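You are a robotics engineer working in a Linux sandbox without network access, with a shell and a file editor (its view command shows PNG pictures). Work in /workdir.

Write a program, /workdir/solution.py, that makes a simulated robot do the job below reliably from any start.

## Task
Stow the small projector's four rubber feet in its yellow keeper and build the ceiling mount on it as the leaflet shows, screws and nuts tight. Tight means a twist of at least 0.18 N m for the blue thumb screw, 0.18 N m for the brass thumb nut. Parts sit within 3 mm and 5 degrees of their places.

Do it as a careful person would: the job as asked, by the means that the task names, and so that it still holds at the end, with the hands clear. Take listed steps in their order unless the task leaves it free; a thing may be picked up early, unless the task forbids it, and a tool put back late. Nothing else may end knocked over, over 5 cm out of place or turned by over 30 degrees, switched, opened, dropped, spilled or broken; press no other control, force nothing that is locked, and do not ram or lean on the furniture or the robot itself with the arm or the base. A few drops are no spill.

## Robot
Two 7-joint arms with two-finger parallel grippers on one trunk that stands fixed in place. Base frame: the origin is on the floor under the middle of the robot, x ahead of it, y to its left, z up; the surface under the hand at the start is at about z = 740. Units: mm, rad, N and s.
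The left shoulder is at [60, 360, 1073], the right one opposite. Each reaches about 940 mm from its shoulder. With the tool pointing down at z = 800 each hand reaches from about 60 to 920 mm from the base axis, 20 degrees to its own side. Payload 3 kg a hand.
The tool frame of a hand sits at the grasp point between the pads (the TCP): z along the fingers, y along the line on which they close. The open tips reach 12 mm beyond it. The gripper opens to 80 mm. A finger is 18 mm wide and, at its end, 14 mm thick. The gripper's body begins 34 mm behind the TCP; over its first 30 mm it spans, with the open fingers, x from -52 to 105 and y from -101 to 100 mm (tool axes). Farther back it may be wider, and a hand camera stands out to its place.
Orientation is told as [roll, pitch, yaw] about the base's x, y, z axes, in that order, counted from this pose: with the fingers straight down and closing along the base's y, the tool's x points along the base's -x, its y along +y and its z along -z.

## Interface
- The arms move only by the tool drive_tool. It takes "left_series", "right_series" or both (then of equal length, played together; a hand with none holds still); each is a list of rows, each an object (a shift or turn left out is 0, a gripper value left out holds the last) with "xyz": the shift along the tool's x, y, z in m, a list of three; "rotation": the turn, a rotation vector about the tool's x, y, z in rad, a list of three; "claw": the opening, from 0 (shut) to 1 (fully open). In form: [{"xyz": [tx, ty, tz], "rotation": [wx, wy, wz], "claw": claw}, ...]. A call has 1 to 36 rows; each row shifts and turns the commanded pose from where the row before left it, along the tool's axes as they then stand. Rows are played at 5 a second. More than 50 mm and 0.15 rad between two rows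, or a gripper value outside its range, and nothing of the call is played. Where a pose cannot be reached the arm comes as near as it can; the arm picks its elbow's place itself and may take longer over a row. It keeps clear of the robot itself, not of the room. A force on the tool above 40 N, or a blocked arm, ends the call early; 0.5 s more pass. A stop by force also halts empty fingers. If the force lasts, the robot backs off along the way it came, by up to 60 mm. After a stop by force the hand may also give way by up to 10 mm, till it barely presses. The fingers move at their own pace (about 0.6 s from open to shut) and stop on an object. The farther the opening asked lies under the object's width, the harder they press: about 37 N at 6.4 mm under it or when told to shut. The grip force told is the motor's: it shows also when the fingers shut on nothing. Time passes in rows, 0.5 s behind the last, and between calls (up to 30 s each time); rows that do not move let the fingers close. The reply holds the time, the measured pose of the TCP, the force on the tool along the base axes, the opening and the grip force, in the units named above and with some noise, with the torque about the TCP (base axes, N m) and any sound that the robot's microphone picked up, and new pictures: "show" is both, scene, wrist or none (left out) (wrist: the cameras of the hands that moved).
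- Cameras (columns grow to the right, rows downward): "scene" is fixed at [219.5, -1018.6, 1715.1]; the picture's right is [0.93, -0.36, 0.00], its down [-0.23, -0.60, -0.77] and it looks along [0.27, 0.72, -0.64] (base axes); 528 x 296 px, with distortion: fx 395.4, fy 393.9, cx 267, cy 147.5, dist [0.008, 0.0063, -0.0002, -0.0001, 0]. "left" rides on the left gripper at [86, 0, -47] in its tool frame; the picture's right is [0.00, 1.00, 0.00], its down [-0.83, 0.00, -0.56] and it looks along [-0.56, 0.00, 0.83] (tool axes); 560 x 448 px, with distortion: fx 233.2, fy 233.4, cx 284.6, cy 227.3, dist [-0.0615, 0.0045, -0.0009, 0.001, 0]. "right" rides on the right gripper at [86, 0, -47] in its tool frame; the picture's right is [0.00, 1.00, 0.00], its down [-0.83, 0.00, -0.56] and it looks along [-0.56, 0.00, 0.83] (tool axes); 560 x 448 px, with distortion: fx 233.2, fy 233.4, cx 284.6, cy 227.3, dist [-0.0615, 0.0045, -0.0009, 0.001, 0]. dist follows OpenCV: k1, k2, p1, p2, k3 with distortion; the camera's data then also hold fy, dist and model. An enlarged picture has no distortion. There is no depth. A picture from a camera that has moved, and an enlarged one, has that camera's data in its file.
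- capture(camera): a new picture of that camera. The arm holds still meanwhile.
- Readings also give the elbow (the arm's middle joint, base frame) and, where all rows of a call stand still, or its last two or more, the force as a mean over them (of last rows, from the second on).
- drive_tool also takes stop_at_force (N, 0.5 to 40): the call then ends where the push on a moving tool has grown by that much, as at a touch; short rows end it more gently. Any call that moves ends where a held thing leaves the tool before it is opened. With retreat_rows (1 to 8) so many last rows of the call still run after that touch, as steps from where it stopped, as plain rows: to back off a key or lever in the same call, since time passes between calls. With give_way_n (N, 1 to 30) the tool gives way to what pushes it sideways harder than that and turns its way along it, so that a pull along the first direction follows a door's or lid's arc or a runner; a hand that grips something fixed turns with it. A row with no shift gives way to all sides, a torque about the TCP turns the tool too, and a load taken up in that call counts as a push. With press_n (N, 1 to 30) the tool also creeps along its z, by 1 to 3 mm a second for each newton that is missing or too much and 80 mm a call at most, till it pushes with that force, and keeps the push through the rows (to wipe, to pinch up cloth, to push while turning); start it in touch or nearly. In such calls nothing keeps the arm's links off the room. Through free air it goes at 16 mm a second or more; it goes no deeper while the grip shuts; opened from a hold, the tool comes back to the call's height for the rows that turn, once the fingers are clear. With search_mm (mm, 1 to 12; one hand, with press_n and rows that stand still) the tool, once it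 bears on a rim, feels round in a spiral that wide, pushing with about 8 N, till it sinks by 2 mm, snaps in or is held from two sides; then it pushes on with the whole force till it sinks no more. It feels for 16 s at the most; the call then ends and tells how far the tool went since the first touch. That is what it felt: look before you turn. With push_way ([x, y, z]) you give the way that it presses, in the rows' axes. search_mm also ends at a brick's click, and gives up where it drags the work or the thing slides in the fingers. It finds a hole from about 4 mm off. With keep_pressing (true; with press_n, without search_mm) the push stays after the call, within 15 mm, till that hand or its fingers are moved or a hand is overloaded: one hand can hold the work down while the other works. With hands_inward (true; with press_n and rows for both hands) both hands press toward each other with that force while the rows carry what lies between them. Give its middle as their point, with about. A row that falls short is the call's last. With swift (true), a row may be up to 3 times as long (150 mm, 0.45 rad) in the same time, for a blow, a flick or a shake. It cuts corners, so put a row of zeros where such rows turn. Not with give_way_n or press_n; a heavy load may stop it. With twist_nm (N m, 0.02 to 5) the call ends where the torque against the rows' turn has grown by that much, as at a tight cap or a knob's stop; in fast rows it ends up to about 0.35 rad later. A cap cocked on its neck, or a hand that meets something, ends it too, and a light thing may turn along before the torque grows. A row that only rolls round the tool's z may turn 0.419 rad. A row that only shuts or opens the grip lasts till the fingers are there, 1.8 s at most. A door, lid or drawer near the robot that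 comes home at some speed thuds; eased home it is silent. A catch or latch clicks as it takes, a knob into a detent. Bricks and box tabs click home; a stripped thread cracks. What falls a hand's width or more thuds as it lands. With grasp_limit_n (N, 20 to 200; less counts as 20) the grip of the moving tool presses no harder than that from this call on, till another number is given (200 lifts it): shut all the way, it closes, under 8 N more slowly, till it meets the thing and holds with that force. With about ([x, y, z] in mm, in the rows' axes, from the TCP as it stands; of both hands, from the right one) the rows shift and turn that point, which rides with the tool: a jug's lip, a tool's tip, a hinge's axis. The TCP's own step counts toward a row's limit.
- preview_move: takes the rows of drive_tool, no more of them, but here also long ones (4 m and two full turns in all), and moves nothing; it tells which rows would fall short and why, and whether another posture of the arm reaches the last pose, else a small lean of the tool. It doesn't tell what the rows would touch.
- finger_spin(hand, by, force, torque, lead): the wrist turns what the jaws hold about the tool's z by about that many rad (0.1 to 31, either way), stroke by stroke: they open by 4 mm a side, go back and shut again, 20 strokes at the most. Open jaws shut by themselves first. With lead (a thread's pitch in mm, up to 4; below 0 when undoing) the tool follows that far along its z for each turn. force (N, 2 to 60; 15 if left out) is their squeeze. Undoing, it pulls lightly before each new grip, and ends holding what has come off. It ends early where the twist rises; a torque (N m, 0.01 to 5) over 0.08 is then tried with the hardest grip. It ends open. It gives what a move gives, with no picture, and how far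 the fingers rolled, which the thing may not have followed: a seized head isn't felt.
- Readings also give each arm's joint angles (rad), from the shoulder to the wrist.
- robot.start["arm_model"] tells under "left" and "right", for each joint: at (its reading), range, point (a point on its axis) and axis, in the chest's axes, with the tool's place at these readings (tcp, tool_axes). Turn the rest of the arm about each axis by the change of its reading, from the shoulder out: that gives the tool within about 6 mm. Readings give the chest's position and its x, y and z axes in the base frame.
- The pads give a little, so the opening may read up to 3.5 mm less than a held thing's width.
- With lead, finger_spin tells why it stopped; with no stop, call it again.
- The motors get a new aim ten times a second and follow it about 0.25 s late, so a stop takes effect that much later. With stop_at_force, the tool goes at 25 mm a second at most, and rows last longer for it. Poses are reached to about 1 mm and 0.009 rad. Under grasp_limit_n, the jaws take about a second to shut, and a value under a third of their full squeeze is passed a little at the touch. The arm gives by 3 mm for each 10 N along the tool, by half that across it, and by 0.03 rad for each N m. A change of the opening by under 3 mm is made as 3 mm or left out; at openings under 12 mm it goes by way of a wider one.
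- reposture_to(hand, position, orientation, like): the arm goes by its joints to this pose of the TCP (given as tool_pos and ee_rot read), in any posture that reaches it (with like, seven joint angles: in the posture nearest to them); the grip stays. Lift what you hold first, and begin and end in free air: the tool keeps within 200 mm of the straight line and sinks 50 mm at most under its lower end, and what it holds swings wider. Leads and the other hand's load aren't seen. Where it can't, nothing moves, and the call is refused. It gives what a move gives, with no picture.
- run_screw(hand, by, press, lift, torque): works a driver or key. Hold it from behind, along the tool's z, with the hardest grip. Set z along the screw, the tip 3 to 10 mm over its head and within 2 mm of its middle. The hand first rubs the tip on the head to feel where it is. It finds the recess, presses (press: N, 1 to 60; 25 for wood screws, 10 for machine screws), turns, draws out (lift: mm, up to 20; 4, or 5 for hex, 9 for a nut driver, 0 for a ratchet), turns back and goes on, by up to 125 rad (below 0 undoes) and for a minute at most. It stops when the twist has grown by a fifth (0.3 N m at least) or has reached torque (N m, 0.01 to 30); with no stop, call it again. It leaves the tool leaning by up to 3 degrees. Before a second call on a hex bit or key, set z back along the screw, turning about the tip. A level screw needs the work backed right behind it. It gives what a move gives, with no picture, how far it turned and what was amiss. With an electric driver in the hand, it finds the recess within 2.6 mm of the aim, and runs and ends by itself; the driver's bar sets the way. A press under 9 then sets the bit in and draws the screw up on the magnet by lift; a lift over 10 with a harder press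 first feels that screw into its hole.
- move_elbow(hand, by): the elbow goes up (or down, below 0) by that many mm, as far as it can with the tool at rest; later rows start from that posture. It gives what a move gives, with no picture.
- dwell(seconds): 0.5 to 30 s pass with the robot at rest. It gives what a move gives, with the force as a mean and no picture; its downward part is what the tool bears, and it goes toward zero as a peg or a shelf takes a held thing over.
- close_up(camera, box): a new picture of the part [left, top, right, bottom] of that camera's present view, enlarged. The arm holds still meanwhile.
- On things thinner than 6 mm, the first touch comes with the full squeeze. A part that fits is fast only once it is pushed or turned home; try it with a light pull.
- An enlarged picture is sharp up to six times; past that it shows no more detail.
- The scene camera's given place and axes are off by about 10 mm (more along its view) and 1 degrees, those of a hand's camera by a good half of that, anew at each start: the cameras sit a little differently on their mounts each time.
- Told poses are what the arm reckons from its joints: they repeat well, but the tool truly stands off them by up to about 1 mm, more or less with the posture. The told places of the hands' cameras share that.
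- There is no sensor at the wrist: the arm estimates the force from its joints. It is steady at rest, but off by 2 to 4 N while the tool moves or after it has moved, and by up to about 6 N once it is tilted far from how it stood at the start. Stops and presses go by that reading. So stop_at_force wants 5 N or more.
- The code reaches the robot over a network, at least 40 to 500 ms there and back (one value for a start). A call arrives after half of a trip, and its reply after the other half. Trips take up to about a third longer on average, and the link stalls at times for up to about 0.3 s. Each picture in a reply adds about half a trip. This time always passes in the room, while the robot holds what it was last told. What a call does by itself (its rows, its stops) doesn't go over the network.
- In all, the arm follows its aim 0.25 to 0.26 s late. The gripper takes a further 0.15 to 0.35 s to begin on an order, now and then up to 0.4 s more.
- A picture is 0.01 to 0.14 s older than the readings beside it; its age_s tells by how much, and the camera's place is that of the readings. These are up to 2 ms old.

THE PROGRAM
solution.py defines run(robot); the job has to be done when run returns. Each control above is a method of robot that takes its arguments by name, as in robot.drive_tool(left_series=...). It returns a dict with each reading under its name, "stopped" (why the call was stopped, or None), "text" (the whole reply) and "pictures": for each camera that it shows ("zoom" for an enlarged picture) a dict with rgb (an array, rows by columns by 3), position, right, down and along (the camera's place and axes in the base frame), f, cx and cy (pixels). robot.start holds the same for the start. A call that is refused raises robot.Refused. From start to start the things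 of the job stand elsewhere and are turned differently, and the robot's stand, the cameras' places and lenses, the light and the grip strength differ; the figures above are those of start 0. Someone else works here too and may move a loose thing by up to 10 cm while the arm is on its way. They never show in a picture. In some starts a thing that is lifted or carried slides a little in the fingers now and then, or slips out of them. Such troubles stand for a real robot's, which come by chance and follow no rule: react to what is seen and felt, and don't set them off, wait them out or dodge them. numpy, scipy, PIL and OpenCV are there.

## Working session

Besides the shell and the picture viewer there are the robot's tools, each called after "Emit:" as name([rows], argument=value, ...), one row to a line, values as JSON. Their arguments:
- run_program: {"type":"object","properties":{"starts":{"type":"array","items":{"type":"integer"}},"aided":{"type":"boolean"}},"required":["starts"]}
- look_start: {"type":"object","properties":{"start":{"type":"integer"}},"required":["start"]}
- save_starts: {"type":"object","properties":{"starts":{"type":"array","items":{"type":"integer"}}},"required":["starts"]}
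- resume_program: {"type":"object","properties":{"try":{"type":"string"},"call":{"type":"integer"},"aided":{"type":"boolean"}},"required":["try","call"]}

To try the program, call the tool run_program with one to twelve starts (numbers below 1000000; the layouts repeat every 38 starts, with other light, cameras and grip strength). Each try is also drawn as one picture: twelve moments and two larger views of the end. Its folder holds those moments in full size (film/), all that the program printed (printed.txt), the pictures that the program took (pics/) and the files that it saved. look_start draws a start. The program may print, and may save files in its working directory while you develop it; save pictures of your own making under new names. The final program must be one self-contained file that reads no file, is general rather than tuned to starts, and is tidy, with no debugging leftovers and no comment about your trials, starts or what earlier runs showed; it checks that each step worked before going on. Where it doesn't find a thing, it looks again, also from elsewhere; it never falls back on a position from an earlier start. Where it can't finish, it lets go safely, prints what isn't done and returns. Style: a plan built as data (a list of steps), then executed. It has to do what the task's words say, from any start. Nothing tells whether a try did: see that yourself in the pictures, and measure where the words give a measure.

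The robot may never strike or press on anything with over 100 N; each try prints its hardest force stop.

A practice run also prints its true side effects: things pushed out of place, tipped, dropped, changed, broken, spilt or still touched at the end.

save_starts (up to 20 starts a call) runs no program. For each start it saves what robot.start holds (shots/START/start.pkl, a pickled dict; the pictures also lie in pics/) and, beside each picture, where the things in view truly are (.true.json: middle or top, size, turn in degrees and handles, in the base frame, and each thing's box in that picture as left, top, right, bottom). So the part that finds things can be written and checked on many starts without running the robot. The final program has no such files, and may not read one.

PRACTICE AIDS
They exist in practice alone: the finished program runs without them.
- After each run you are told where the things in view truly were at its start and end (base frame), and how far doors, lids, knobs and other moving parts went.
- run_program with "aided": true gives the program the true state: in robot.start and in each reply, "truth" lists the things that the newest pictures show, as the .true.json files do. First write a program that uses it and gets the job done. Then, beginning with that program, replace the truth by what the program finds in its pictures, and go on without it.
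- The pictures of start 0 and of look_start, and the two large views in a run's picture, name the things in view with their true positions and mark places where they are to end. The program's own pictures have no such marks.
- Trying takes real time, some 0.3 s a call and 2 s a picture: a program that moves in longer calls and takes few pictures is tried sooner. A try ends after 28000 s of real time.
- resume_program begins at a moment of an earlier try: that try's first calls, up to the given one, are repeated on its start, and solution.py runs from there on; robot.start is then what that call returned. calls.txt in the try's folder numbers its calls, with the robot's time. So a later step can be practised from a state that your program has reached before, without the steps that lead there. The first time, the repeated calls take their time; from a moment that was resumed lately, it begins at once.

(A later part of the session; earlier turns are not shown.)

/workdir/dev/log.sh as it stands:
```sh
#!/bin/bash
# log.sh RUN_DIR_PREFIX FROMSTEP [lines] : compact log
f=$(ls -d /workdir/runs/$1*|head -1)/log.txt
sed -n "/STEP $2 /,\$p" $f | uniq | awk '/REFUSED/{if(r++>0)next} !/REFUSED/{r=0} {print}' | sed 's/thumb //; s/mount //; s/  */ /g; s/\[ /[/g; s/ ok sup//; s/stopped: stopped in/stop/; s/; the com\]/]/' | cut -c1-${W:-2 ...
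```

```bash
cd /workdir && cat src/h_planner.py
```

```text
# ----------------------------------------------------------------------------------------------- planner

HOVER, LIFT = 70.0, 30.0
EASY_REACH = 765.0  # how far from its shoulder, seen from above, a hand still works well upright
OUTPOSTS = [(x, y, 0) for x, y in SOCKETS] + [(0, -165, 0)]  # where on the projector it has to: the sockets, and before the pin
TRAIL = 92.0  # the radius at which the projector's friction on the table acts
DIRECT, STAGED, AWKWARD = range(3)  # routes in one go, by way of stops, and beginning with a spare grip
Transfer = namedtuple('Transfer', 'thing hand grip source site final')
Pull = namedtuple('Pull', 'hand grip poses')


def cheapest_route(costs, to_site):
    """The total cost and the legs (from, to, choice) of the best route, given the cost of each choice at each node.

    Node 0 is the start. The route ends at node 1 if that is a site, else at any other node.
    """
    to_go = np.full(len(costs), np.inf)
    to_go[1:2 if to_site else None] = 0.0
    for _ in range(3 * to_site):
        to_go[2:] = (costs[2:] + (costs + to_go[:, None]).min(0)).min(1) + 3.0
    total, node, legs = (costs[0] + costs + to_go[:, None]).min(), 0, []
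    while np.isfinite(total) and to_go[node] > 0:
        legs.append((node, *np.unravel_index((costs[node] + costs + to_go[:, None]).argmin(), costs.shape)))
        node = legs[-1][1]
    return total, legs


class Planner:
    """Finds grips, stops on the way and paths that are within reach and clear of the scene."""

    def __init__(self, scene, hands):
        self.scene, self.hands = scene, hands
        self.shunned = []  # tool poses with which something went wrong

    @contextmanager
    def trying(self, tool):
        try:
            yield
        except Setback:
            self.shunned.append(tool)
            raise

    # grips and routes

    def chances(self, grips, poses, solids, roll=0.7):
        """The cost (hands x poses x grips) of having the jaws round a thing at each of some poses."""
        tools = (poses[:, None] @ np.array([grip.tool for grip in grips])).reshape(-1, 4, 4)
        lean, rolled = np.arccos(np.clip(-tools[:, 2, 2], -1, 1)), np.abs(tools[:, 2, 1])
        cost = np.tile([grip.cost for grip in grips], len(poses)) + 0.6 * lean ** 2 + 4 * rolled ** 2
        for tool in self.shunned:
            cost += 1.5 * np.exp(-(((tools - tool)[:, :3] / [0.9, 0.9, 0.9, 40]) ** 2).sum((1, 2)))
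        opened, shut = np.array([[finger_balls(grip.opening), finger_balls(grip.width)] for grip in grips]).swapaxes(0, 1)
        live = np.flatnonzero((lean < 1.62) & (rolled < roll))
        for spheres, least, easy in ((PALM[::9], 4, 4), (PALM, 4, 16), (opened, 0.7, 3), (shut, 0.7, 2)):
            room = solids.room(carried(tools[live], spheres if spheres.ndim == 2 else spheres[live % len(spheres)]), easy)
            cost[live] += 1.5 * ((easy - room) / easy) ** 2
            live = live[room >= least]
        costs = np.full((2, len(tools)), np.inf)
        for k, hand in enumerate(self.hands if len(live) else []):
            joints, strain = hand.arm.postures(tools[live])
            reached = np.isfinite(strain)
            room = solids.room(hand.arm.balls(joints[reached]), 10)
            costs[k, live[reached]] = np.where(room >= 10, cost[live[reached]] + strain[reached], np.inf)
        return costs.reshape(2, len(poses), -1)

    def can_grip(self, thing, solids):
        kind = thing.kind
        return any(np.isfinite(self.chances(grips, thing.pose @ kind.turns, solids)).any() for grips in (kind.grips, kind.spares))

    def stops(self, thing, solids, on_projector):
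        """Poses where a thing can be set down, to be gripped anew or to be out of the way."""
        scene, kind = self.scene, thing.kind
        free = scene.free[(scene.free[:, 2] > 0.8 * kind.radius) & scene.over_table(scene.free, 100)]
        upside_down = kind.round and bool(thing.pose[2, 2] < -0.6)
        topples = []  # poses from which it falls onto its side
        if kind is SCREW and upside_down:
            topples = [kind.resting(turn(Y, rad(115)))]
        elif kind is POST and np.abs(thing.pose[2, :2]).min() > 0.3:
            topples = [kind.resting(frame(axes=thing.pose[:3, :3]))]
        spots = np.c_[free[:, :2], np.full(len(free), scene.table + 15)]
        room = Solids(solids.poses[1:], solids.sizes[1:]).distance(spots)
        merit = np.minimum(room, 110 + kind.radius) - 0.08 * np.hypot(spots[:, 0] - 520, spots[:, 1])
        places = []
        while len(places) < 7 and merit.max(initial=-np.inf) > -np.inf:
            best = spots[merit.argmax()]
            merit[np.linalg.norm(spots - best, axis=1) < 90] = -np.inf
            places += [(shift(best[0], best[1], scene.table), kind.rests + topples)]
        if on_projector and kind in (NUT, SPACER, FOOT, POST, DISC):
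            ledges = [(x, y, DECK) for x, y in ((-45, 86), (0, 86), (45, 86), (-110, 0), (110, 0))]
            tops = [(0, 0, PLATEAU)] + ledges * kind.round
            places += [(scene.projector.pose @ shift(*top), kind.rests[:1 + 2 * upside_down]) for top in tops]
        found = []
        for place, rests in places:
            for rest in rests:
                count = 1 if kind.round and abs(rest[2, 2]) > 0.99 else 6 if kind is DISC else 12
                found += [place @ turn(Z, k * np.pi / 6) @ rest for k in range(count)]
        found = np.reshape(found, (-1, 4, 4))
        return found[solids.room(carried(shift(z=7) @ found, kind.balls), 6) >= 6]

    def choose(self, things, seat, keep_off=Solids()):
        """The best way to begin bringing one of the things to a seat (or just elsewhere, without one)."""
        site, found = seat and self.scene.site(seat), []
        for effort, enough in [(DIRECT, 0), (STAGED, 6), (AWKWARD, 12)][not seat:]:
            for thing in things:
                if min([cost for cost, _ in found], default=np.inf) > enough:
                    found += self.route(thing, site, effort, keep_off)
        if not found:
            raise Blocked(f'no way is found to move the {things[0].kind.name}')
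        return min(found, key=lambda way: way[0])[1]

    def route(self, thing, site, effort, keep_off):
        """The cost and the first leg of the best route from a thing's pose to the site."""
        kind, solids = thing.kind, self.scene.solids(thing)
        holder = next((hand for hand in self.hands if hand.load is thing), None)
        poses, extra = [pose @ kind.turns for pose in [thing.pose] + ([site.pose] if site else [])], []
        if holder:
            extra = [holder.grip._replace(tool=inverse(holder.hold))]
        elif effort == AWKWARD:
            cost = self.chances(kind.spares, poses[0], solids).min((0, 1))
            extra = [kind.spares[k] for k in np.argsort(cost)[:min(30, np.isfinite(cost).sum())]]
        grips = kind.grips + extra
        costs = [self.chances(grips, each, solids) for each in poses]
        if holder:
            costs[0][:] = np.inf
            costs[0][self.hands.index(holder), 0, -1] = 0
        if site:
            costs[1][..., [grip.spare for grip in grips]] = np.inf
        if not all(np.isfinite(each).any() for each in costs):
            return []
        stops = [] if effort == DIRECT else self.stops(thing, solids + keep_off, bool(site))
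        if len(stops):
            stops = stops[:, None] @ kind.turns[::2 if kind.round else 1]
            poses += list(stops)
            costs += np.split(self.chances(grips, stops.reshape(-1, 4, 4), solids, 0.4 if kind.round else 0.7), len(stops), 1)
        covered = solids.room(carried(frame(np.outer([0.3, 0.6, 1], LIFT * Z)) @ thing.pose, kind.balls), 0).min() < -1
        best = np.array([each.min(1).ravel() for each in costs])
        for _ in range(120):
            total, legs = cheapest_route(best, bool(site))
            transfers = []
            for first, last, choice in legs:
                k, g = divmod(choice, len(grips))
                turns = [costs[node][k, :, g].argmin() for node in (first, last)]
                source, target, final = poses[first][turns[0]], poses[last][turns[1]], bool(site) and last == 1
                end = site._replace(pose=target) if final else Site(target, -Z, 35.0 if holder and holder.askew else 2.0, [])
                transfers.append(Transfer(thing, self.hands[k], grips[g], source, end, final))
                flaw = self.flaw(transfers[-1], held=bool(holder) and first == 0)
                if flaw is not None:
                    node = (first, last)[flaw]
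                    costs[node][k, turns[flaw], g] = np.inf
                    best[node, choice] = costs[node][k, :, g].min()
                    break
            else:
                return [(total + 6 * covered, transfers[0])] if legs else []
        return []

    def flaw(self, transfer, held):
        """Which end of a transfer (0 or 1) the hand cannot come up to, if any."""
        end = 0
        with suppress(Blocked):
            if not held:
                self.hover(transfer.hand, transfer.source @ transfer.grip.tool, transfer.thing, transfer.grip.opening)
            end = 1
            self.hover(transfer.hand, transfer.site.pose @ transfer.grip.tool, transfer.thing, transfer.grip.opening)
            self.outlook(transfer, inverse(transfer.grip.tool), quick=True)
            return None
        return end

    def in_place(self, thing, grips, poses, roll=0):
        """The best hand, grip and pose for working on a seated thing; the hand can roll on by so many poses each way."""
        costs = self.chances(grips, poses, self.scene.solids(thing))
        costs = np.max([np.roll(costs, k, 1) for k in range(-roll, roll + 1)], 0)
        costs += np.array([np.linalg.norm(hand.pose[:3, 3] - thing.middle) / 600 for hand in self.hands])[:, None, None]
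        if not np.isfinite(costs.min()):
            raise Blocked(f'the {thing.kind.name} cannot be reached from above')
        k, variant, g = np.unravel_index(costs.argmin(), costs.shape)
        return self.hands[k], grips[g], poses[variant]

    def along_axis(self, thing):
        poses = frame(self.scene.site(thing.seat).pose[:3, 3]) @ SPINS
        return self.in_place(thing, [grip for grip in thing.kind.grips if grip.square], poses, 3 * bool(thing.seat.pitch))

    def across_leg(self, screw):
        arm = self.scene.anchor(screw.seat.clamps)
        pose = self.scene.site(arm.seat).pose
        return self.in_place(arm, LEG_GRIPS[np.sign(apply(inverse(pose), screw.middle)[1])], pose[None])

    # making room

    def make_room(self, things, need, deep=True):
        """A transfer or a pull that leads towards need(thing) no longer being blocked for one of the things."""
        scene = self.scene

        def possible(thing, without, pose=None):
            with scene.supposing([other for other in without if other is not thing], pose), suppress(Blocked):
                return bool(need(thing))
            return False

        movable = scene.loose()
        for thing in things:
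            near = [other for other in scene.loose() if other is not thing
                    and (thing.gap_to(other) < 170 or other in scene.riders())]
            if near and possible(thing, near):
                for other in sorted(near, key=thing.gap_to, reverse=True):
                    if len(near) > 1 and possible(thing, [each for each in near if each is not other]):
                        near.remove(other)
                with suppress(Blocked):
                    return self.set_aside(near, Solids(), deep)
                movable = [other for other in movable if other not in near]
        if not deep or any(possible(thing, movable) for thing in things):
            raise Blocked(f'the {things[0].kind.name} is hemmed in')
        return self.drag(lambda pose: any(possible(thing, movable, pose) for thing in things))

    def set_aside(self, things, keep_off, deep=True, far=False):
        """A move towards having one of the things elsewhere: deep allows clearing others away, far even a pull."""
        try:
            return self.choose(things, None, keep_off)
        except Blocked:
            if not deep:
                raise
        return self.make_room(things, lambda thing: self.choose([thing], None, keep_off), deep=far)

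    def stretch(self, pose):
        """How far the hands have to reach for the work on the projector if it has this pose."""
        shoulders = np.array([hand.arm.shoulder for hand in self.hands])
        return np.linalg.norm((apply(pose, OUTPOSTS)[:, None] - shoulders)[..., :2], axis=-1).min(1).max()

    def pulls(self):
        """Straight pulls on a socket: each with its cost, the socket, the projector's poses and the loose things in its way."""
        scene, start = self.scene, self.scene.projector.pose
        others = [thing for thing in scene.things if thing is not scene.projector and thing not in scene.riders()]
        for k, socket in enumerate(np.c_[SOCKETS, np.zeros(4)]):
            for angle in rad(np.arange(-100, 101, 20)):
                step, poses = 10 * rotation(Z, angle) @ unit(start[:3, :3] @ socket), [start]
                for _ in range(18):
                    lever, pivot = poses[-1][:3, :3] @ socket, apply(poses[-1], socket)
                    spin = np.cross(lever, step)[2] / (TRAIL ** 2 + lever @ lever)
                    poses.append(frame(pivot + step) @ turn(Z, spin) @ frame(-pivot) @ poses[-1])
                flanks = carried(np.array(poses), FLANKS)
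                gaps = np.array([thing.solids.room(flanks, 10) for thing in others])
                hit = np.maximum.accumulate(gaps < gaps[:, :1] - 1.5, axis=1)
                for n in range(2, len(poses), 2):
                    swept = [thing for thing, flag in zip(others, hit[:, n]) if flag]
                    if not all(thing.kind.grips for thing in swept) or not scene.over_table(flanks[n], 10).all():
                        break
                    strain = max(self.stretch(poses[n]) - EASY_REACH, 0) / 12
                    yield n / 10 + len(swept) + 3 * apart(start, poses[n])[1] + strain, k, poses[:n + 1], swept

    def drag(self, good):
        """The next move towards having the projector at a pose that is good, if need be by a zigzag of pulls."""
        start = self.scene.projector.pose
        with suppress(Blocked):
            return self.drag_once(good)
        if any(good(shift(-back) @ start) for back in (70, 140)):
            for gain in (50, 30, 12):
                with suppress(Blocked):
                    return self.drag_once(lambda pose: pose[0, 3] < start[0, 3] - gain)
        raise Blocked('no way is found to make room')

    def drag_once(self, good):
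        """A pull that leaves the projector at a pose that is good, or a move that clears the way for it."""
        scene, stuck = self.scene, []
        for _, socket, poses, swept in sorted(self.pulls(), key=lambda pull: pull[0]):
            if any(set(things) <= set(swept) for things in stuck) or not good(poses[-1]):
                continue
            costs = 0
            for pose in poses[0], poses[-1]:
                with scene.supposing(swept, pose):
                    costs = costs + self.chances(SOCKET_GRIPS[socket], pose[None], scene.solids())[:, 0]
            for k, g in zip(*np.unravel_index(np.argsort(costs, axis=None)[:8], costs.shape)):
                hand, grip = self.hands[k], SOCKET_GRIPS[socket][g]
                if not np.isfinite(costs[k, g]) or self.follow(
                        hand, hand.arm.posture(poses[0] @ grip.tool), [pose @ grip.tool for pose in poses]) is None:
                    continue
                if not swept:
                    return Pull(hand, grip, poses)
                with suppress(Blocked):
                    return self.set_aside(swept, sum((PROJECTOR.shape.solids.moved(pose) for pose in poses[::-4]), Solids()))
                stuck.append(swept)
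                break
        raise Blocked('no single pull will do')

    # paths

    def room(self, hand, joints, solids, gap, load=None, most=30.0):
        """The narrowest gap to the scene for each posture of an arm, with a load (kind and hold) if it has one."""
        tools = hand.arm.tool(joints)
        spheres = [carried(tools, np.vstack([PALM, finger_balls(gap)])), hand.arm.balls(joints)]
        if load:
            spheres.append(carried(tools @ load[1], load[0].balls))
        return solids.room(np.hstack(spheres), most)

    def require_room(self, hand, tool, thing):
        """Make sure that the hand, as it is, can go on to a tool pose and touches nothing there but the thing."""
        joints = self.follow(hand, hand.joints, [tool])
        if joints is None or self.room(hand, joints, self.scene.solids(thing), hand.gap)[0] < -0.8:
            raise Blocked(f'there is no room for the hand at the {thing.kind.name}')

    def lift(self, thing):
        """The straight move that gets a thing clear of what it lies on or sticks in."""
        ways = LIFT * np.array([Z, 2 * Z] + [2 * thing.pose[:3, 2]] * (thing.kind is PIN and thing in self.scene.riders()))
        return ways[self.scene.solids(thing).room(carried(frame(ways) @ thing.pose, thing.kind.balls), 5).argmax()]

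    def follow(self, hand, joints, poses):
        """Postures near the given one for some poses, or None where one is out of reach."""
        found, cost = hand.arm.postures(np.array(poses), joints, 2.0)
        return found if np.isfinite(cost).all() and np.abs(found - joints).max() < 1.3 else None

    def paths(self, hand, goal):
        """Lists of postures, the simplest first, that lead the hand to the goal posture with room to spare."""
        solids = self.scene.solids(hand.load) + self.scene.unknown
        load = hand.load and (hand.load.kind, hand.hold)
        start = hand.joints
        ends = self.room(hand, np.array([start, goal]), solids, hand.gap, load)

        def raised(joints, height):
            pose = hand.arm.tool(joints)
            rise = self.scene.table + height - pose[2, 3]
            if rise < 25:
                return []
            inward = unit((hand.arm.shoulder - pose[:3, 3]) * [1, 1, 0])
            found, cost = hand.arm.postures(frame(rise * Z + inward * [[0], [0.3 * rise], [rise]]) @ pose, joints, 1.0)
            return list(found[np.isfinite(cost)][:1])

        def freed(joints, room):
            pose = hand.arm.tool(joints)
            lines = unit(np.array([-pose[:3, 2], Z, Z + X, Z - X, Z + Y, Z - Y, -X]))[:, None] * np.arange(10, 61, 10)[:, None]
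            found, cost = hand.arm.postures(frame(lines.reshape(-1, 3)) @ pose, joints, 2.0)
            gain = np.where(np.isfinite(cost), self.room(hand, found, solids, hand.gap, load) - room, -np.inf)
            gain = gain.reshape(-1, 6).sum(1)
            return [found[6 * gain.argmax() + 5]] if room < 20 and gain.max() > 0 else []

        def detours(first, last):
            yield []
            for height in (170, 250, 340):
                up, down = raised(first, height), raised(last, height)
                yield from (down, up, up + down)
            middle = np.r_[hand.ready[:6], (first[6] + last[6]) / 2]
            for between_them in (raised((first + last) / 2, 400), [middle], [np.r_[middle[:6], first[6]], middle]):
                yield up + between_them + down
            for swing in np.outer([0.2, 0.4], np.eye(7)[1]):  # the whole arm goes up from the shoulder
                yield from ([first - swing] + down, up + [last - swing], [first - swing, last - swing])

        def ways():
            yield from ([start] + way + [goal] for way in detours(start, goal))
            out, back = [start] + freed(start, ends[0]), freed(goal, ends[1]) + [goal]
            if len(out + back) > 2:
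                yield from (out + way + back for way in detours(out[-1], back[0]))

        narrow = []
        for way in ways():
            way = self.subdivided(hand, way)
            joints = np.vstack([np.linspace(a, b, 2 + int(np.abs(b - a).max() / 0.04)) for a, b in zip(way, way[1:])])
            places = hand.arm.tool(joints)[:, :3, 3]
            away = np.linalg.norm(places - places[[0, -1], None], axis=2)
            wanted, least = (np.minimum(most, (ends[:, None] - 1 + rise * away).min(0)) for most, rise in ((25, 0.25), (5, 0.05)))
            room = self.room(hand, joints, solids, hand.gap, load)
            if (room >= wanted).all():
                yield way[1:]
            elif (room >= least).all():
                narrow.append((np.maximum(wanted - room, 0).sum(), way[1:]))
        yield from (way for _, way in sorted(narrow, key=lambda entry: entry[0]))

    def subdivided(self, hand, way):
        """The same path with more postures where the tool would stray far from a straight line."""
        if len(way) > 2:
            return self.subdivided(hand, way[:2]) + self.subdivided(hand, way[1:])[1:]
        places = hand.arm.tool(np.linspace(*way, 9))[:, :3, 3]
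        stray = np.linalg.norm(places - np.linspace(places[0], places[-1], 9), axis=1).max()
        if stray < 150 and places[:, 2].min() > places[[0, -1], 2].min() - 35 and np.abs(way[1] - way[0]).max() < 2.6:
            return way
        return self.subdivided(hand, [way[0], (way[0] + way[1]) / 2, way[1]])

    def hover(self, hand, tool, thing=None, opening=0.0):
        """The posture from which the hand goes straight on to a tool pose; with a thing, that line has to be clear."""
        way = self.follow(hand, hand.arm.posture(tool), [tool @ shift(z=-back) for back in np.linspace(HOVER, 10, 5)])
        if way is None or thing and self.room(hand, way, self.scene.solids(thing), opening).min() < 0.5:
            raise Blocked('no clear way down')
        return way[0]

    def outlook(self, transfer, hold, quick=False):
        """A posture near the transfer's site from which the camera sees its marks and the hand goes straight on."""
        thing, hand, site, gap = transfer.thing, transfer.hand, transfer.site, transfer.grip.width
        solids = self.scene.solids(thing)
        first = frame(-(site.depth + 8) * site.way) @ site.pose @ inverse(hold)
        offsets = [(up, back, side) for up in (15, 40, 70) for back in (0, 50, 100) for side in (0, 50, 100)]
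        poses = np.array([shift(z=up) @ first @ shift(x=-side, z=-back) for up, back, side in offsets])
        found, cost = hand.arm.postures(poses, hand.arm.posture(site.pose @ inverse(hold)), 1.0)
        cost = cost + np.linalg.norm(poses[:, :3, 3] - first[:3, 3], axis=1) / 40
        for mark in [] if quick else site.marks:
            ring = np.c_[circle(*mark[:2], 8)[::9], np.full(8, mark[2])]
            for k in np.flatnonzero(np.isfinite(cost)):
                camera = poses[k] @ hand.mount
                hiding = hand_solids(gap).moved(poses[k]) + thing.kind.shape.solids.moved(poses[k] @ hold)
                local = apply(inverse(camera), ring)
                seen = (hiding + solids.near(camera[:3, 3], 250)).hits(camera[:3, 3], ring) > 0.9
                cost[k] += 15 * (1 - (seen & (np.abs(local[:, :2]) < local[:, 2:] * [0.95, 0.75]).all(1)).mean())
        for k in np.argsort(cost)[:np.isfinite(cost).sum()]:
            way = self.follow(hand, found[k], [between(poses[k], first, share) for share in (0, 0.25, 0.5, 0.75, 1)])
            if way is not None and (self.room(hand, way, solids, gap, (thing.kind, hold)) > [8, 4, 3, 2, 0]).all():
                return found[k]
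        raise Blocked('no clear way in')

    def viewpoints(self, hand, point, distances, count, avoid):
        """Postures, as unlike as can be, from which the hand's camera faces a point."""
        options = [(yaw, pitch, back) for yaw in range(-180, 180, 30) for pitch in (10, 35, 55) for back in distances]
        facing = frame(axes=DOWN @ hand.mount[:3, :3])
        level = np.arccos(hand.mount[2, 2])
        cameras = np.array([frame(point) @ turn(Z, rad(yaw)) @ turn(Y, level - rad(pitch)) @ facing @ shift(z=-back)
                            for yaw, pitch, back in options])
        joints, cost = hand.arm.postures(cameras @ inverse(hand.mount))
        solids = self.scene.solids(hand.load)
        usable = (cost < 2.5) & (self.room(hand, joints, solids + self.scene.unknown + avoid, 80) > 12)
        hidden = [solids.hits(camera[:3, 3], point[None] + 10 * Z)[0] < 0.9 for camera in cameras]
        traits = np.c_[cameras[:, :3, :3].reshape(-1, 9), np.array(options)[:, 2] / 110]
        merit, cost, chosen = np.where(usable, 9 - cost, -np.inf), np.where(usable, 0.2 * cost + hidden, 0), []
        while len(chosen) < min(count, usable.sum()):
            chosen.append((merit - cost).argmax())
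            merit = np.minimum(merit, np.linalg.norm(traits - traits[chosen[-1]], axis=1))
            merit[chosen[-1]] = -np.inf
        return [joints[k] for k in sorted(chosen, key=lambda k: joints[k, 6])]
```

```bash
cd /workdir && cat src/j_scout.py src/e_hand.py
```

```text
# ------------------------------------------------------------------------------------------------- scout

TABLE = 740.0
TALL, LOW = 272.0, 110.0  # the heights of the leaflet and of all else on the table
STATIONS = [(470, 280, 0), (745, 200, 0), (745, 130, 180), (640, 330, -90), (610, 110, 70)]  # x, y outward, degrees

# How far a thing may be from where it is thought to be: along and about x, y and z.
LYING = (3, 3, 0.7, 0.03, 0.03, 0.05)
LEVEL = (1.5, 1.5, 0.5, 0.0005, 0.0005, 0.004)
SHOVED = (5, 5, 0.5, 0.0005, 0.0005, 0.05)
GOING_IN = (0.7, 0.7, 2.0, 0.03, 0.03, 0.03)
SEATED = (0.7, 0.7, 0.2, 0.0005, 0.0005, 0.004)
TILTED = (1.5, 1.5, 1.0, 0.015, 0.015, 0.015)
HELD = (0.8, 0.3, 1.2, 0.015, 0.025, 0.015)


class Scout:
    """Moves the hands about, finds the things on the table and keeps track of them."""

    def __init__(self, robot):
        readings = dict(robot.start)
        self.hands = [Hand(robot, side, readings) for side in ('left', 'right')]
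        self.scene = Scene(TABLE)
        self.planner = Planner(self.scene, self.hands)
        self.random = np.random.default_rng(0)

    # getting about

    def travel(self, hand, joints):
        """Park the other hand and go to a posture."""
        for other in self.hands:
            if other is not hand and np.abs(other.joints - other.home).max() > 0.5:
                self.follow_path(other, other.home)
        self.follow_path(hand, joints)

    def follow_path(self, hand, joints, tries=4):
        for way in self.planner.paths(hand, joints):
            start = hand.joints
            try:
                for posture in way:
                    hand.reposture(posture)
                return
            except Blocked:
                if np.abs(hand.joints - start).max() > 0.02:
                    if tries:
                        return self.follow_path(hand, joints, tries - 1)
                    break
        raise Blocked(f'the {hand.side} arm finds no clear path')

    def visit(self, hand, postures):
        """Yields at each of the postures that there is a clear path to."""
        for joints in postures:
            try:
                self.travel(hand, joints)
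            except Blocked:
                continue
            yield

    def tour(self, stray):
        """Views of the whole table, hand by hand, from stations that stray by some mm and degrees from the usual."""
        views = {}
        for hand, outward in zip(self.hands, (1, -1)):
            stations = (STATIONS + stray * self.random.uniform(-1, 1, (len(STATIONS), 3))) * [1, outward, outward]
            tools = frame(np.c_[stations[:, :2], np.full(len(stations), TABLE + 310)], rotation(Z, rad(stations[:, 2])) @ DOWN)
            postures, costs = hand.arm.postures(tools)
            postures = sorted(postures[np.isfinite(costs)], key=lambda joints: joints[6])
            views[hand] = [view for _ in self.visit(hand, postures) for view in hand.panorama()]
        return views

    def circle_round(self, point, radius, distances, count, hand=None):
        """Views of a ball from sides that are as unlike as can be, by the nearest empty hand if none is given."""
        hand = hand or min(self.hands, key=lambda each: np.linalg.norm(point - each.arm.shoulder) + 400 * bool(each.load))
        postures = self.planner.viewpoints(hand, point, distances, count, self.scene.layer(LOW))
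        views = []
        for _ in self.visit(hand, postures):
            hand.call('dwell', seconds=0.5)
            views.append(hand.look(point, radius))
        return [view for view in views if view]

    # finding

    def survey(self, stray):
        """Find the projector, calibrate both cameras on its keeper, then find all else."""
        scene = self.scene
        scene.things, scene.unknown = [], scene.layer(TALL)
        tour = self.tour(stray)
        views = sum(tour.values(), [])
        self.calibrate_on(find_projector(views, scene, self.random), tour)
        boxes = map_table(views, scene)
        scene.things += [Thing(FOOT, scene.projector.pose @ shift(x, y, SOCKET_FLOOR)) for x, y in SOCKETS]
        self.search(LEAFLET, self.collect(LEAFLET, views, REGION), tours=1)
        if not scene.missing(LEAFLET):
            scene.unknown = Solids()
        hints = {kind: self.collect(kind, views, REGION) for kind in STOCK}
        for kind in STOCK:
            self.search(kind, hints[kind], tours=2 if kind.grips else 0)
        known = np.vstack([apply(thing.pose, thing.kind.balls[:, :3]) for thing in scene.things]) * [1, 1, 0] + scene.table * Z
        scene.unknown, scene.clutter = Solids(), sum((box for box in boxes if box.distance(known).min() > 20), Solids())

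    def calibrate_on(self, pose, tour):
        """Correct the cameras' mounts and the tour's views, given the projector's rough pose."""
        scene = self.scene
        behind = min(PROJECTOR.shape.solids.moved(pose).bounds()[1][:, 0].max(), 800)
        scene.unknown = scene.layer(LOW) + scene.layer(TALL, behind)
        poses = []
        for hand in self.hands[::-1]:
            views = self.circle_round(apply(pose, KEEPER.middle), 85, (190, 320), 7, hand)
            correction, found, agreed = calibrate(KEEPER.shape, pose, views) if len(views) > 3 else (None, None, 0)
            if agreed < 4:
                raise Setback(f'the {hand.side} camera could not be calibrated')
            hand.mount = hand.mount @ correction
            for view in tour[hand]:
                view.pose = view.pose @ correction
            poses.append(found)
        if apart(*poses)[0] > 5:
            raise Setback('the hands do not agree on where the projector is')
        pose = between(*poses, 0.5)
        scene.table = pose[2, 3]
        scene.things = [Thing(PROJECTOR, scene.level(pose))]

    def collect(self, kind, views, region):
        """Add the missing things of a kind that the views show; gives the places where one may be but isn't sure."""
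        scene, hints = self.scene, []
        if scene.missing(kind) and views:
            for merit, thing in find(kind, scene.missing(kind), views, scene, region, self.random):
                if merit > kind.proof and scene.missing(kind):
                    scene.things.append(thing)
                else:
                    hints.append(thing.middle)
        return hints

    def look_about(self, kind, point, radius):
        """Take stock of what lies round a point; gives the places where a missing thing of a kind may be."""
        scene, radius = self.scene, radius + kind.radius
        views = self.circle_round(point, radius, (np.clip(2.2 * radius, 220, 340),), 4)
        near = [thing for thing in scene.things if thing.solids.distance(point[None])[0] < radius and not thing.seat
                and thing.kind not in (PROJECTOR, LEAFLET) and all(thing is not hand.load for hand in self.hands)]
        gone = [thing for thing in near if self.refit(thing, views, 5.0, LYING if thing.kind.grips else SHOVED) is False]
        scene.things = [thing for thing in scene.things if thing not in gone]
        for other in {thing.kind: None for thing in gone if thing.kind is not kind}:
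            self.collect(other, views, point[:2] + [[-radius - other.radius], [radius + other.radius]])
        return self.collect(kind, views, point[:2] + [[-radius], [radius]])

    def search(self, kind, hints=(), tours=2):
        """Look closely at the hinted places, then all over the table, until nothing of a kind is missing."""
        for left in range(tours, -1, -1):
            for point in hints[:3]:
                if self.scene.missing(kind):
                    self.look_about(kind, point, 40)
            if not self.scene.missing(kind) or not left:
                return
            hints = self.collect(kind, sum(self.tour(40).values(), []), REGION)

    def refind(self, thing):
        """Look for a thing that is no longer where it was thought to be; the projector may have taken it along."""
        scene = self.scene
        if thing is scene.projector or thing in scene.riders():
            if self.locate_projector() > 3 or thing is scene.projector:
                return
        if thing in scene.things:
            scene.things.remove(thing)
        floor = scene.table + (DECK if thing.gap_to(scene.projector) < 70 and thing.middle[2] > scene.table + DECK else 15)
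        self.search(thing.kind, self.look_about(thing.kind, np.r_[thing.middle[:2], floor], 115))

    def locate_projector(self):
        """Find the projector anew, keeping off all places where it may be; tells how far it has gone."""
        scene, projector = self.scene, self.scene.projector
        before = projector.pose
        top = max(thing.solids.bounds()[1][:, 2].max() for thing in [projector] + scene.riders())
        scene.unknown = cylinder(270, 0, top - scene.table, before)
        try:
            for again in (False, True, True):
                views = sum(self.tour(40).values(), []) if again else self.circle_round(projector.middle + 35 * Z, 210, (340,), 4)
                poses = []
                with suppress(Setback):
                    poses = find_projector(views, scene, self.random) @ frame(np.outer([0, -25, 25], X))
                if self.refit(projector, views, 14.0, SHOVED, poses):
                    return np.linalg.norm(apply(projector.pose, OUTPOSTS) - apply(before, OUTPOSTS), axis=1).max()
        finally:
            scene.unknown = Solids()
        raise Lost(projector, 'is not to be found')

    # measuring

    def refit(self, thing, views, search, spread, others=(), axes=np.eye(3)):
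        """Measure a thing anew, near its pose or some other ones: True if it is there, False if not, None if unclear."""
        scene, views = self.scene, [view for view in views if view]
        shape, blockers = thing.kind.shape, scene.solids(thing)
        if thing is scene.projector:
            scene.place(thing, scene.level(thing.pose))
            shape, blockers = scene.assembly(), scene.solids(thing, *(part for part in scene.things if part.seat))

        def sought(pose):
            for radius, reach in [(search, 5.0), (4.0, 2.5), (0.0, 1.0)] if search > 10 else [(search, 1.0)]:
                result = fit(shape, pose, views, spread, blockers, radius, reach, axes=axes)
                pose = result.pose
            return result

        found = fit(shape, thing.pose, views, spread, blockers, 0.0, 1.2, axes=axes)
        for poses, margin in (([thing.pose], 1.0), (others, 1.3)):
            if found.support < 0.75 and len(poses):
                best = max(map(sought, poses), key=evidence)
                found = best if evidence(best) > max(margin * evidence(found), evidence(found)) else found
        if found.count >= 15 and found.support >= thing.kind.proof - 0.12:
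            scene.place(thing, found.pose)
            return True
        return False if found.count >= 40 and found.support < 0.3 else None

    def sight(self, hand, thing, search):
        if not self.refit(thing, [hand.look(thing.middle, thing.kind.radius + search)], search, LYING):
            raise Lost(thing)

    def measure_projector(self, hand, points):
        """Measure the projector as it is built so far, round some points on it; gives the close views of these."""
        views = [hand.look(point, 26) for point in points]
        if not self.refit(self.scene.projector, views + [hand.look(np.mean(points, 0), 90)], 4.0, LEVEL):
            raise Lost(self.scene.projector)
        return views

    def measure_site(self, hand, seat):
        """Measure where a seat is, by the projector and by what shows of the things that bear its marks."""
        for view, (by, _) in zip(self.measure_projector(hand, self.scene.site(seat).marks), seat.marks):
            if by and self.scene.anchor(by):
                self.refit(self.scene.anchor(by), [view], 2.0, SEATED)
        return self.scene.site(seat)

    def measure_hold(self, hand):
        """Make sure that the load is still in the jaws, and measure how it lies there."""
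        thing = hand.load
        if hand.empty:
            raise Lost(thing, 'has left the jaws')
        pivot = hand.pose @ shift(z=PAD_MIDDLE)
        near = [] if thing.kind.round and head_on(inverse(hand.hold)) else [-8, 8, -18, 18, -30, 30]
        for swings, margin in ((near, 6), (range(-90, 91, 12), thing.kind.radius)):
            swung = pivot @ turn(Y, rad(swings)) @ inverse(pivot) @ thing.pose
            seen = self.refit(thing, [hand.look(thing.middle, thing.kind.radius + margin)], 4.0, HELD, swung, hand.pose[:3, :3])
            if seen is not False:
                break
        hand.unsure = seen is False
        if seen:
            hand.hold = inverse(hand.pose) @ thing.pose

    def measure_seated(self, hand, thing, seat):
        """Look at a thing that has been put in a seat, and note whether it sits there."""
        site = self.measure_site(hand, seat)
        goal = site.pose
        thing.pose = goal @ shift(z=0 if thing.fast else seat.tight)
        views = [hand.look(thing.middle, thing.kind.radius + 8)]
        leaning = thing.pose @ SPINS[::4] @ turn(X, rad(13)) @ inverse(SPINS[::4]) if seat.tight else ()
        if not self.refit(thing, views, 5.0, GOING_IN, leaning, goal[:3, :3]):
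            raise Lost(thing)
        thing.fast = thing.fast and self.scene.sits(thing, seat)
        if not self.scene.sits(thing, seat):
            thing.seat = None
            raise Lost(thing, 'does not sit in its place')
        thing.seat = seat
        if thing.fast or not seat.tight:
            thing.pose = goal
        if not seat.tight:
            self.refit(thing, views, 2.0, SEATED, axes=goal[:3, :3])

    def confirm(self, thing, seat):
        """Look from several sides at a thing that seems to be in a seat already, and note whether it is."""
        if not self.refit(thing, self.circle_round(thing.middle, thing.kind.radius + 10, (220,), 3), 4.0, GOING_IN):
            raise Lost(thing)
        thing.seat = seat if self.scene.sits(thing, seat) else None

    def offset_under(self, hand, arm, screw):
        """How far an arm's hole lies beside the socket of a screw."""
        scene = self.scene
        views = self.measure_projector(hand, [screw.pose[:3, 3]])
        socket, pose = scene.projector.pose @ screw.seat.pose, arm.pose
        hole = inverse(arm.seat.pose) @ screw.seat.pose
        found = max((fit(ARM.shape, pose, [view for view in views if view], TILTED, scene.solids(arm), search, 2.0)
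                     for search in (0.0, 4.0)), key=evidence)
        return abs((inverse(socket) @ found.pose @ hole)[0, 3])

# ------------------------------------------------------------------------------------------------- hands

class Setback(Exception):
    """A step did not go as planned and has to be thought over."""

    thing = None  # what has to be looked for anew


class Blocked(Setback):
    """No clear way was found; nothing has moved."""


class Lost(Setback):
    """A thing is not where it was thought to be."""

    def __init__(self, thing, text='is not seen where it should be'):
        super().__init__(f'the {thing.kind.name} {text}')
        self.thing = thing


def camera_pose(picture):
    left, _, right = np.linalg.svd(np.array([picture['right'], picture['down'], picture['along']]).T)
    return frame(picture['position'], left @ right)


class Hand:
    """One arm with its gripper and camera."""

    def __init__(self, robot, side, readings):
        self.robot, self.side, self.readings = robot, side, readings
        self.arm = Arm(readings['arm_model'][side], frame(readings['chest position'], np.array(readings['chest axes']).T))
        picture = readings['pictures'][side]
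        self.mount = inverse(self.pose) @ camera_pose(picture)
        self.wide = View(picture, np.eye(4))
        self.bulge = picture['dist'][0]
        found = hues(picture['rgb']).reshape(-1, 3)
        self.wood = np.median(found[(found[:, 0] - found[:, 1] > 0.45) & (found[:, 2] > 3.9)], 0)
        self.aim = self.pose  # where the next rows are taken to start
        self.load = self.grip = self.hold = None  # the thing in the jaws, how it was taken and its pose in the tool
        self.unsure = False  # whether that pose is in doubt
        outward = 1 if side == 'left' else -1
        self.ready = self.arm.posture(frame([380, 470 * outward, 1100], DOWN))
        self.home = self.arm.posture(frame([220, 760 * outward, 1100], DOWN))  # out of the other hand's reach

    def reading(self, name):
        return np.array(self.readings[f'{self.side}_{name}'], float)

    @property
    def pose(self):
        return frame(self.reading('tool_pos'), Rotation.from_euler('xyz', self.reading('ee_rot')).as_matrix() @ DOWN)

    @property
    def joints(self):
        return self.reading('joint angles')

    @property
    def gap(self):
        return float(self.reading('finger_gap'))

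    @property
    def empty(self):
        return self.gap < 1.2

    @property
    def fits(self):
        """Whether the shut jaws are as wide as the grip should make them."""
        return abs(self.gap - self.grip.width + 1) < 3.5

    @property
    def askew(self):
        return bool(self.load) and (self.unsure or not self.fits)

    def call(self, control, **arguments):
        try:
            reply = getattr(self.robot, control)(**arguments)
        except self.robot.Refused as refusal:
            raise Blocked(f'{control} was refused: {refusal}') from None
        self.readings.update(reply)
        if control == 'reposture_to' or reply.get('stopped') or 'press_n' in arguments:
            self.aim = self.pose
        if self.load:
            self.load.pose = self.pose @ self.hold
        return reply

    def play(self, rows, **options):
        """Play rows; tells why they were stopped, if they were."""
        for k in range(0, len(rows), 36):
            stopped = self.call('drive_tool', **{f'{self.side}_series': rows[k:k + 36]}, **options)['stopped']
            if stopped:
                return stopped

    def steer(self, poses, step=40.0, rest=0, **options):
        """Lead the aim through the poses in straight lines, step mm to the row, then stand still for some rows."""
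        rows, here = [], self.aim
        for pose in poses:
            first = here
            distance, angle = apart(first, pose)
            count = max(1, int(np.ceil(max(distance / step, angle / 0.13))))
            for k in range(1, count + 1):
                there = between(first, pose, k / count)
                twist, here = to_twist(inverse(here) @ there), there
                rows.append({'xyz': (twist[:3] / 1000).tolist(), 'rotation': twist[3:].tolist()})
        self.aim = here
        return self.play(rows + [{'xyz': [0, 0, 0]}] * rest, **options)

    def move(self, *poses, **options):
        """Go through the poses; tells why the hand has not arrived, if it hasn't."""
        self.aim = between(self.aim, self.pose, 0.6)
        stopped = self.steer(poses, **options)
        if apart(self.aim, self.pose)[0] > 6:
            self.steer([self.pose], step=4, rest=1)
            return stopped or 'it fell short'
        return stopped

    def drag(self, poses):
        """Pull something heavy through the poses. The arm lags, so it aims beyond the last one and then eases off."""
        if not self.steer(poses, step=5, rest=2):
            self.steer([frame(poses[-1][:3, 3] - self.pose[:3, 3]) @ poses[-1]], step=4, rest=2)
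        self.steer([self.pose], step=4, rest=2)

    def reposture(self, joints):
        """Go to a posture by the joints; the last bit to a nearly stretched one has to be driven in a line."""
        pose = self.arm.tool(joints)
        if joints[3] < 0.86:
            inward = unit(self.arm.shoulder - apply(self.arm.links(joints)[3], self.arm.wrist))
            found, cost = self.arm.postures(frame([15 * inward]) @ pose, joints, 2.0)
            if not np.isfinite(cost[0]):
                raise Blocked(f'the {self.side} arm cannot stretch so far')
            self.reposture(found[0])
            stopped = self.move(pose, step=8, rest=1)
        else:
            angles = Rotation.from_matrix(pose[:3, :3] @ DOWN).as_euler('xyz')
            stopped = self.call('reposture_to', hand=self.side, position=pose[:3, 3].tolist(), orientation=angles.tolist(),
                                like=joints.tolist())['stopped']
        if stopped:
            raise Setback(f'the {self.side} arm was stopped: {stopped}')

    def jaws(self, gap, **options):
        self.play([{'claw': float(np.clip(gap / 80, 0, 1))}], **options)

    def press(self, way, force, **options):
        """Creep along a direction until the tool pushes with a force."""
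        self.play([{'xyz': [0, 0, 0]}] * 8, press_n=force, push_way=(way @ self.pose[:3, :3]).tolist(), **options)

    def roll(self, thing, angle, shut, feed=0.0):
        """Shut the jaws on a thing or open them, roll about z and feed along it; gives the twist read at the end."""
        count = int(np.ceil(abs(angle) / 0.419))
        jaws = [] if shut and self.fits else [{'claw': 0 if shut else self.grip.opening / 80}]
        rows = [{'xyz': [0, 0, feed / count / 1000], 'rotation': [0, 0, angle / count]}] * count
        if self.play(jaws + rows) or self.gap < self.grip.width - 4.5:
            raise Lost(thing, 'could not be turned')
        self.aim = self.aim @ shift(z=feed) @ turn(Z, angle)
        return -self.reading('ft_torque') @ self.pose[:3, 2]

    def zoom(self, box):
        picture = self.call('close_up', camera=self.side, box=[int(round(v)) for v in box])['pictures']['zoom']
        return View(picture, self.pose @ self.mount, hand_solids(self.gap).moved(self.pose), self.wood)

    def panorama(self):
        """Enlarged views of all that the camera sees beyond the fingers."""
        tile = self.wide.size / 3
        return [self.zoom(np.r_[corner * tile, (corner + 1) * tile]) for corner in np.indices((3, 2)).reshape(2, -1).T]

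    def look(self, point, radius):
        """An enlarged view of a ball in the room, or None where the camera does not face it."""
        local, lens = apply(inverse(self.pose @ self.mount), point), self.wide
        slope = local[:2] / max(local[2], 1.0)
        middle = lens.centre + lens.focal * slope * (1 + self.bulge * min(slope @ slope, 3))
        if not lens.inside(middle, 0):
            return None
        half = lens.size / 2 * np.clip(2 * radius * lens.focal / local[2] / lens.size[1], 1 / 6, 1)
        middle = np.clip(middle, half, lens.size - half)
        return self.zoom(np.r_[middle - half, middle + half])
```

```bash
cd /workdir && ls runs | tail -20; ls runs/048_start76 | head -30; W=200 bash dev/log.sh 048_start76 18 110
```

```text
044_start9
045_start16
045_start38
045_start39
045_start42
045_start49
045_start59
045_start62
045_start69
046_start0
046_start16
047_start16
048_start76
048_start78
048_start79
048_start81
048_start82
048_start84
048_start86
048_start89
calls.txt
ck1.pkl
ck10.pkl
ck11.pkl
ck12.pkl
ck13.pkl
ck14.pkl
ck15.pkl
ck16.pkl
ck17.pkl
ck18.pkl
ck19.pkl
ck2.pkl
ck20.pkl
ck21.pkl
ck22.pkl
ck23.pkl
ck24.pkl
ck25.pkl
ck26.pkl
ck3.pkl
ck4.pkl
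ck5.pkl
ck6.pkl
ck7.pkl
ck8.pkl
ck9.pkl
film
film.png
finds
STEP 18 place screw 2 in its socket
 sits False out -93.55 aside 183.52 angle 89.9
 transfer screw right [686. -436. 752.] -> [571. 76. 848.] final lean [5, 90] w 25.8 cpu 66
 fit#91 sight screw 0.76 n 207 d [0.72 0.15 0.47] rot 0.2
 gap 24.3 grip 25.6
 fit#92 measure_hold screw 0.74 n 117 d [-0.03 -0.01 0.23] rot 0.3
 fit#93 measure_projector projector 0.74 n 567 d [0.35 -0.14 0.29] rot 0.0
 fit#94 measure_site spacer 0.94 n 80 d [-0.15 -0.03 0.01] rot 0.0
 fit#95 measure_hold screw 0.74 n 115 d [-0.03 0.06 0.16] rot 0.1
 lowered NO TOUCH [-0.88 -0.44 -0.72] [-2.5 0.5 4.7]
 fit#96 measure_projector projector 0.55/0.61 n 501 d [-0.45 0.14 -1. ] rot 0.3
 fit#97 measure_site spacer 0.92 n 34 d [-0.47 -0.16 -0.01] rot 0.0
 fit#98 measure_seated screw 0.82 n 154 d [0.15 0.24 0.23] rot 0.9
 sits True out 3.43 aside 0.29 angle 0.9
== checkpoint step 19 call 444 t 525.5 cpu 67
STEP 19 place screw 3 in its socket
 sits False out -92.82 aside 346.73 angle 89.9
 transfer screw left [457. -67. 753.] -> [771. 79. 848.] final lean [22, 75] w 25.8 cpu 67
 fit#99 sight screw 0.79 n 280 d [-0.33 -0.37 0.04] rot 0.2
 gap 23.9 grip 25.8
 fit#100 measure_hold screw 0.74 n 223 d [0.01 -0.24 -0.05] rot 0.9
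 fit#101 measure_projector projector 0.47/0.71 n 566 d [0.58 -0.37 0.83] rot 0.1
 fit#102 measure_site spacer 0.97 n 34 d [-0.07 -0.01 -0. ] rot 0.0
 fit#103 measure_hold screw 0.78 n 222 d [0.09 0.18 -0.11] rot 1.1
 lowered touch [-0.81 0.05 -0.47] [2.6 -0.2 0.3]
 fit#104 measure_projector projector 0.77 n 406 d [-0.35 -0.73 -0.57] rot 0.2
 fit#105 measure_site spacer 0.86 n 54 d [-0.06 0.01 -0.07] rot 0.0
 fit#106 measure_seated screw 0.82 n 174 d [-0.21 0.33 -0.06] rot 0.4
 sits True out 3.14 aside 0.39 angle 0.4
== checkpoint step 20 call 473 t 568.0 cpu 69
STEP 20 place screw 4 in its socket
 sits False out -92.99 aside 300.07 angle 90.3
 transfer screw right [478. -122. 753.] -> [773. -67. 848.] final lean [30, 60] w 25.8 cpu 69
 fit#107 sight screw 0.72 n 249 d [0.12 0.42 0.37] rot 0.2
 gap 24.5 grip 25.7
 fit#108 measure_hold screw 0.70 n 251 d [0.07 -0.08 -0.78] rot 0.3
 fit#109 measure_projector projector 0.64 n 449 d [-0.24 1.15 0.05] rot 0.0
 fit#110 measure_site spacer 0.94 n 34 d [0.12 -0.49 0. ] rot 0.0
 fit#111 measure_hold screw 0.78 n 251 d [0.04 -0.33 -0.16] rot 0.6
 lowered touch [0.58 0.14 0.68] [0.5 -1.1 1.1]
 fit#112 measure_projector projector 0.63 n 372 d [0.12 0.64 0.22] rot 0.0
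 fit#113 measure_site spacer 0.88 n 59 d [-0.11 -0.23 -0. ] rot 0.0
 fit#114 measure_seated screw 0.72/0.74 n 177 d [0.57 0.66 0.06] rot 0.5
 sits True out 3.26 aside 0.87 angle 0.5
== checkpoint step 21 call 500 t 604.6 cpu 70
STEP 21 align screw 1 in its socket
 fit#115 measure_projector projector 0.57/0.60 n 380 d [1.47 -0.16 -0.7 ] rot 0.2
 gap 22.5 grip 26.3
 fit#116 measure_projector projector 0.60 n 380 d [-0.28 0.23 0.09] rot 0.0
 arm offset 0.81
== checkpoint step 22 call 513 t 619.8 cpu 71
STEP 22 align screw 2 in its socket
 fit#117 measure_projector projector 0.69 n 426 d [-0.38 -0.13 -0.24] rot 0.4
 gap 22.5 grip 26.2
 fit#118 measure_projector projector 0.71 n 421 d [0.28 -0.47 0.19] rot 0.0
 arm offset 0.93
== checkpoint step 23 call 525 t 633.1 cpu 72
STEP 23 align screw 3 in its socket
 fit#119 measure_projector projector 0.80 n 474 d [-0.4 -0.73 0.54] rot 0.0
 gap 22.5 grip 26.5
 fit#120 measure_projector projector 0.70 n 463 d [-0.25 0.83 -0.01] rot 0.1
 arm offset 0.67
== checkpoint step 24 call 537 t 646.0 cpu 72
STEP 24 align screw 4 in its socket
 fit#121 measure_projector projector 0.65 n 377 d [-0.32 -0.27 -0.46] rot 0.0
 gap 22.3 grip 26.0
 fit#122 measure_projector projector 0.62 n 378 d [-0.3 -0.06 0.08] rot 0.0
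 arm offset 0.61
== checkpoint step 25 call 549 t 659.3 cpu 73
STEP 25 tighten screw 1 in its socket
 fit#123 measure_projector projector 0.54/0.60 n 395 d [1.16 -1.44 0.28] rot 0.1
 fit#124 measure_site spacer 0.56 n 20 d [-0.06 -0.15 -0. ] rot 0.0
 fit#125 measure_seated screw 0.75/0.78 n 120 d [-0.49 0.88 1.66] rot 1.1
 sits True out 4.86 aside 1.00 angle 1.1
 strokes 23 6/0 -3/-17 8/-5 *-5/-11 6/1 *3/-2 6/-1 *-9/-12 10/5 *2/-12 0/9 7/-6 *-4/4 3/-21 8/-1 *1/-1 9/-2 *6/9 *6/15 21/-1 *27/1 *32/-13 *31/0 [-1. 0.8 1. ]
 fit#126 measure_projector projector 0.51 n 410 d [-0.15 -0.28 0.04] rot 0.2
 fit#127 measure_site spacer 0.61 n 20 d [0.13 0.03 -0. ] rot 0.0
 fit#128 measure_seated screw 0.34/0.77 n 119 d [-0.73 0.78 2.68] rot 2.0
 sits True out 2.68 aside 1.07 angle 2.0
== checkpoint step 26 call 675 t 807.4 cpu 74
STEP 26 tighten screw 2 in its socket
 fit#129 measure_projector projector 0.56/0.58 n 391 d [0.37 1.98 -0.55] rot 0.2
 fit#130 measure_site spacer UNCLEAR sup 0.00 n 0 d [0. 0. 0.] rot 0.0
 fit#131 measure_seated screw 0.82 n 115 d [0.28 -0.07 0.64] rot 1.1
 sits True out 3.84 aside 0.29 angle 1.1
 strokes 13 7/-5 *-9/4 -13/-2 -6/0 13/-5 *6/-5 18/-5 *26/13 *23/-2 *15/-3 -22/8 10/-3 -22/16 [-1.1 1. 2.8]
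 SETBACK sb1 call 743: the screw jammed @ tighten>screw_down
STEP 22 align screw 2 in its socket
 fit#132 measure_projector projector 0.63/0.64 n 401 d [-0.98 -0.11 0.16] rot 0.1
 gap 22.7 grip 26.2
 fit#133 measure_projector projector 0.64 n 399 d [-0.36 -0.35 -0.05] rot 0.2
 arm offset 2.09
 SETBACK sb2 call 755: the arm does not lie flat on its spacer @ align>centre_arm
 fit#134 measure_projector projector 0.51/0.56 n 470 d [0.03 0.65 -0.81] rot 0.3
 gap 22.7 grip 25.6
 fit#135 measure_projector projector 0.50/0.56 n 465 d [-0.44 -0.14 -0.01] rot 0.2
 arm offset 1.49
STEP 26 tighten screw 2 in its socket
 fit#136 measure_projector projector 0.54 n 450 d [-0.16 -0.79 1.4 ] rot 0.1
 fit#137 measure_site spacer 0.82 n 16 d [0.18 -0.03 -0. ] rot 0.0
 fit#138 measure_seated screw 0.77 n 118 d [0.54 0.22 -0.69] rot 0.8
 sits True out 2.51 aside 0.59 angle 0.8
 strokes 9 *-2/-1 *11/9 12/-22 *24/4 *15/-21 *24/-2 -9/-5 -24/1 -32/-3 [-1.1 2. 1.4]
 SETBACK sb3 call 821: the screw jammed @ tighten>screw_down
STEP 22 align screw 2 in its socket
 fit#139 measure_projector projector 0.57 n 465 d [-0.54 0.5 -0.29] rot 0.2
 gap 22.7 grip 26.3
 fit#140 measure_projector projector 0.48/0.59 n 465 d [-0.6 -0.23 -0.09] rot 0.3
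 arm offset 2.28
STEP 26 tighten screw 2 in its socket
```

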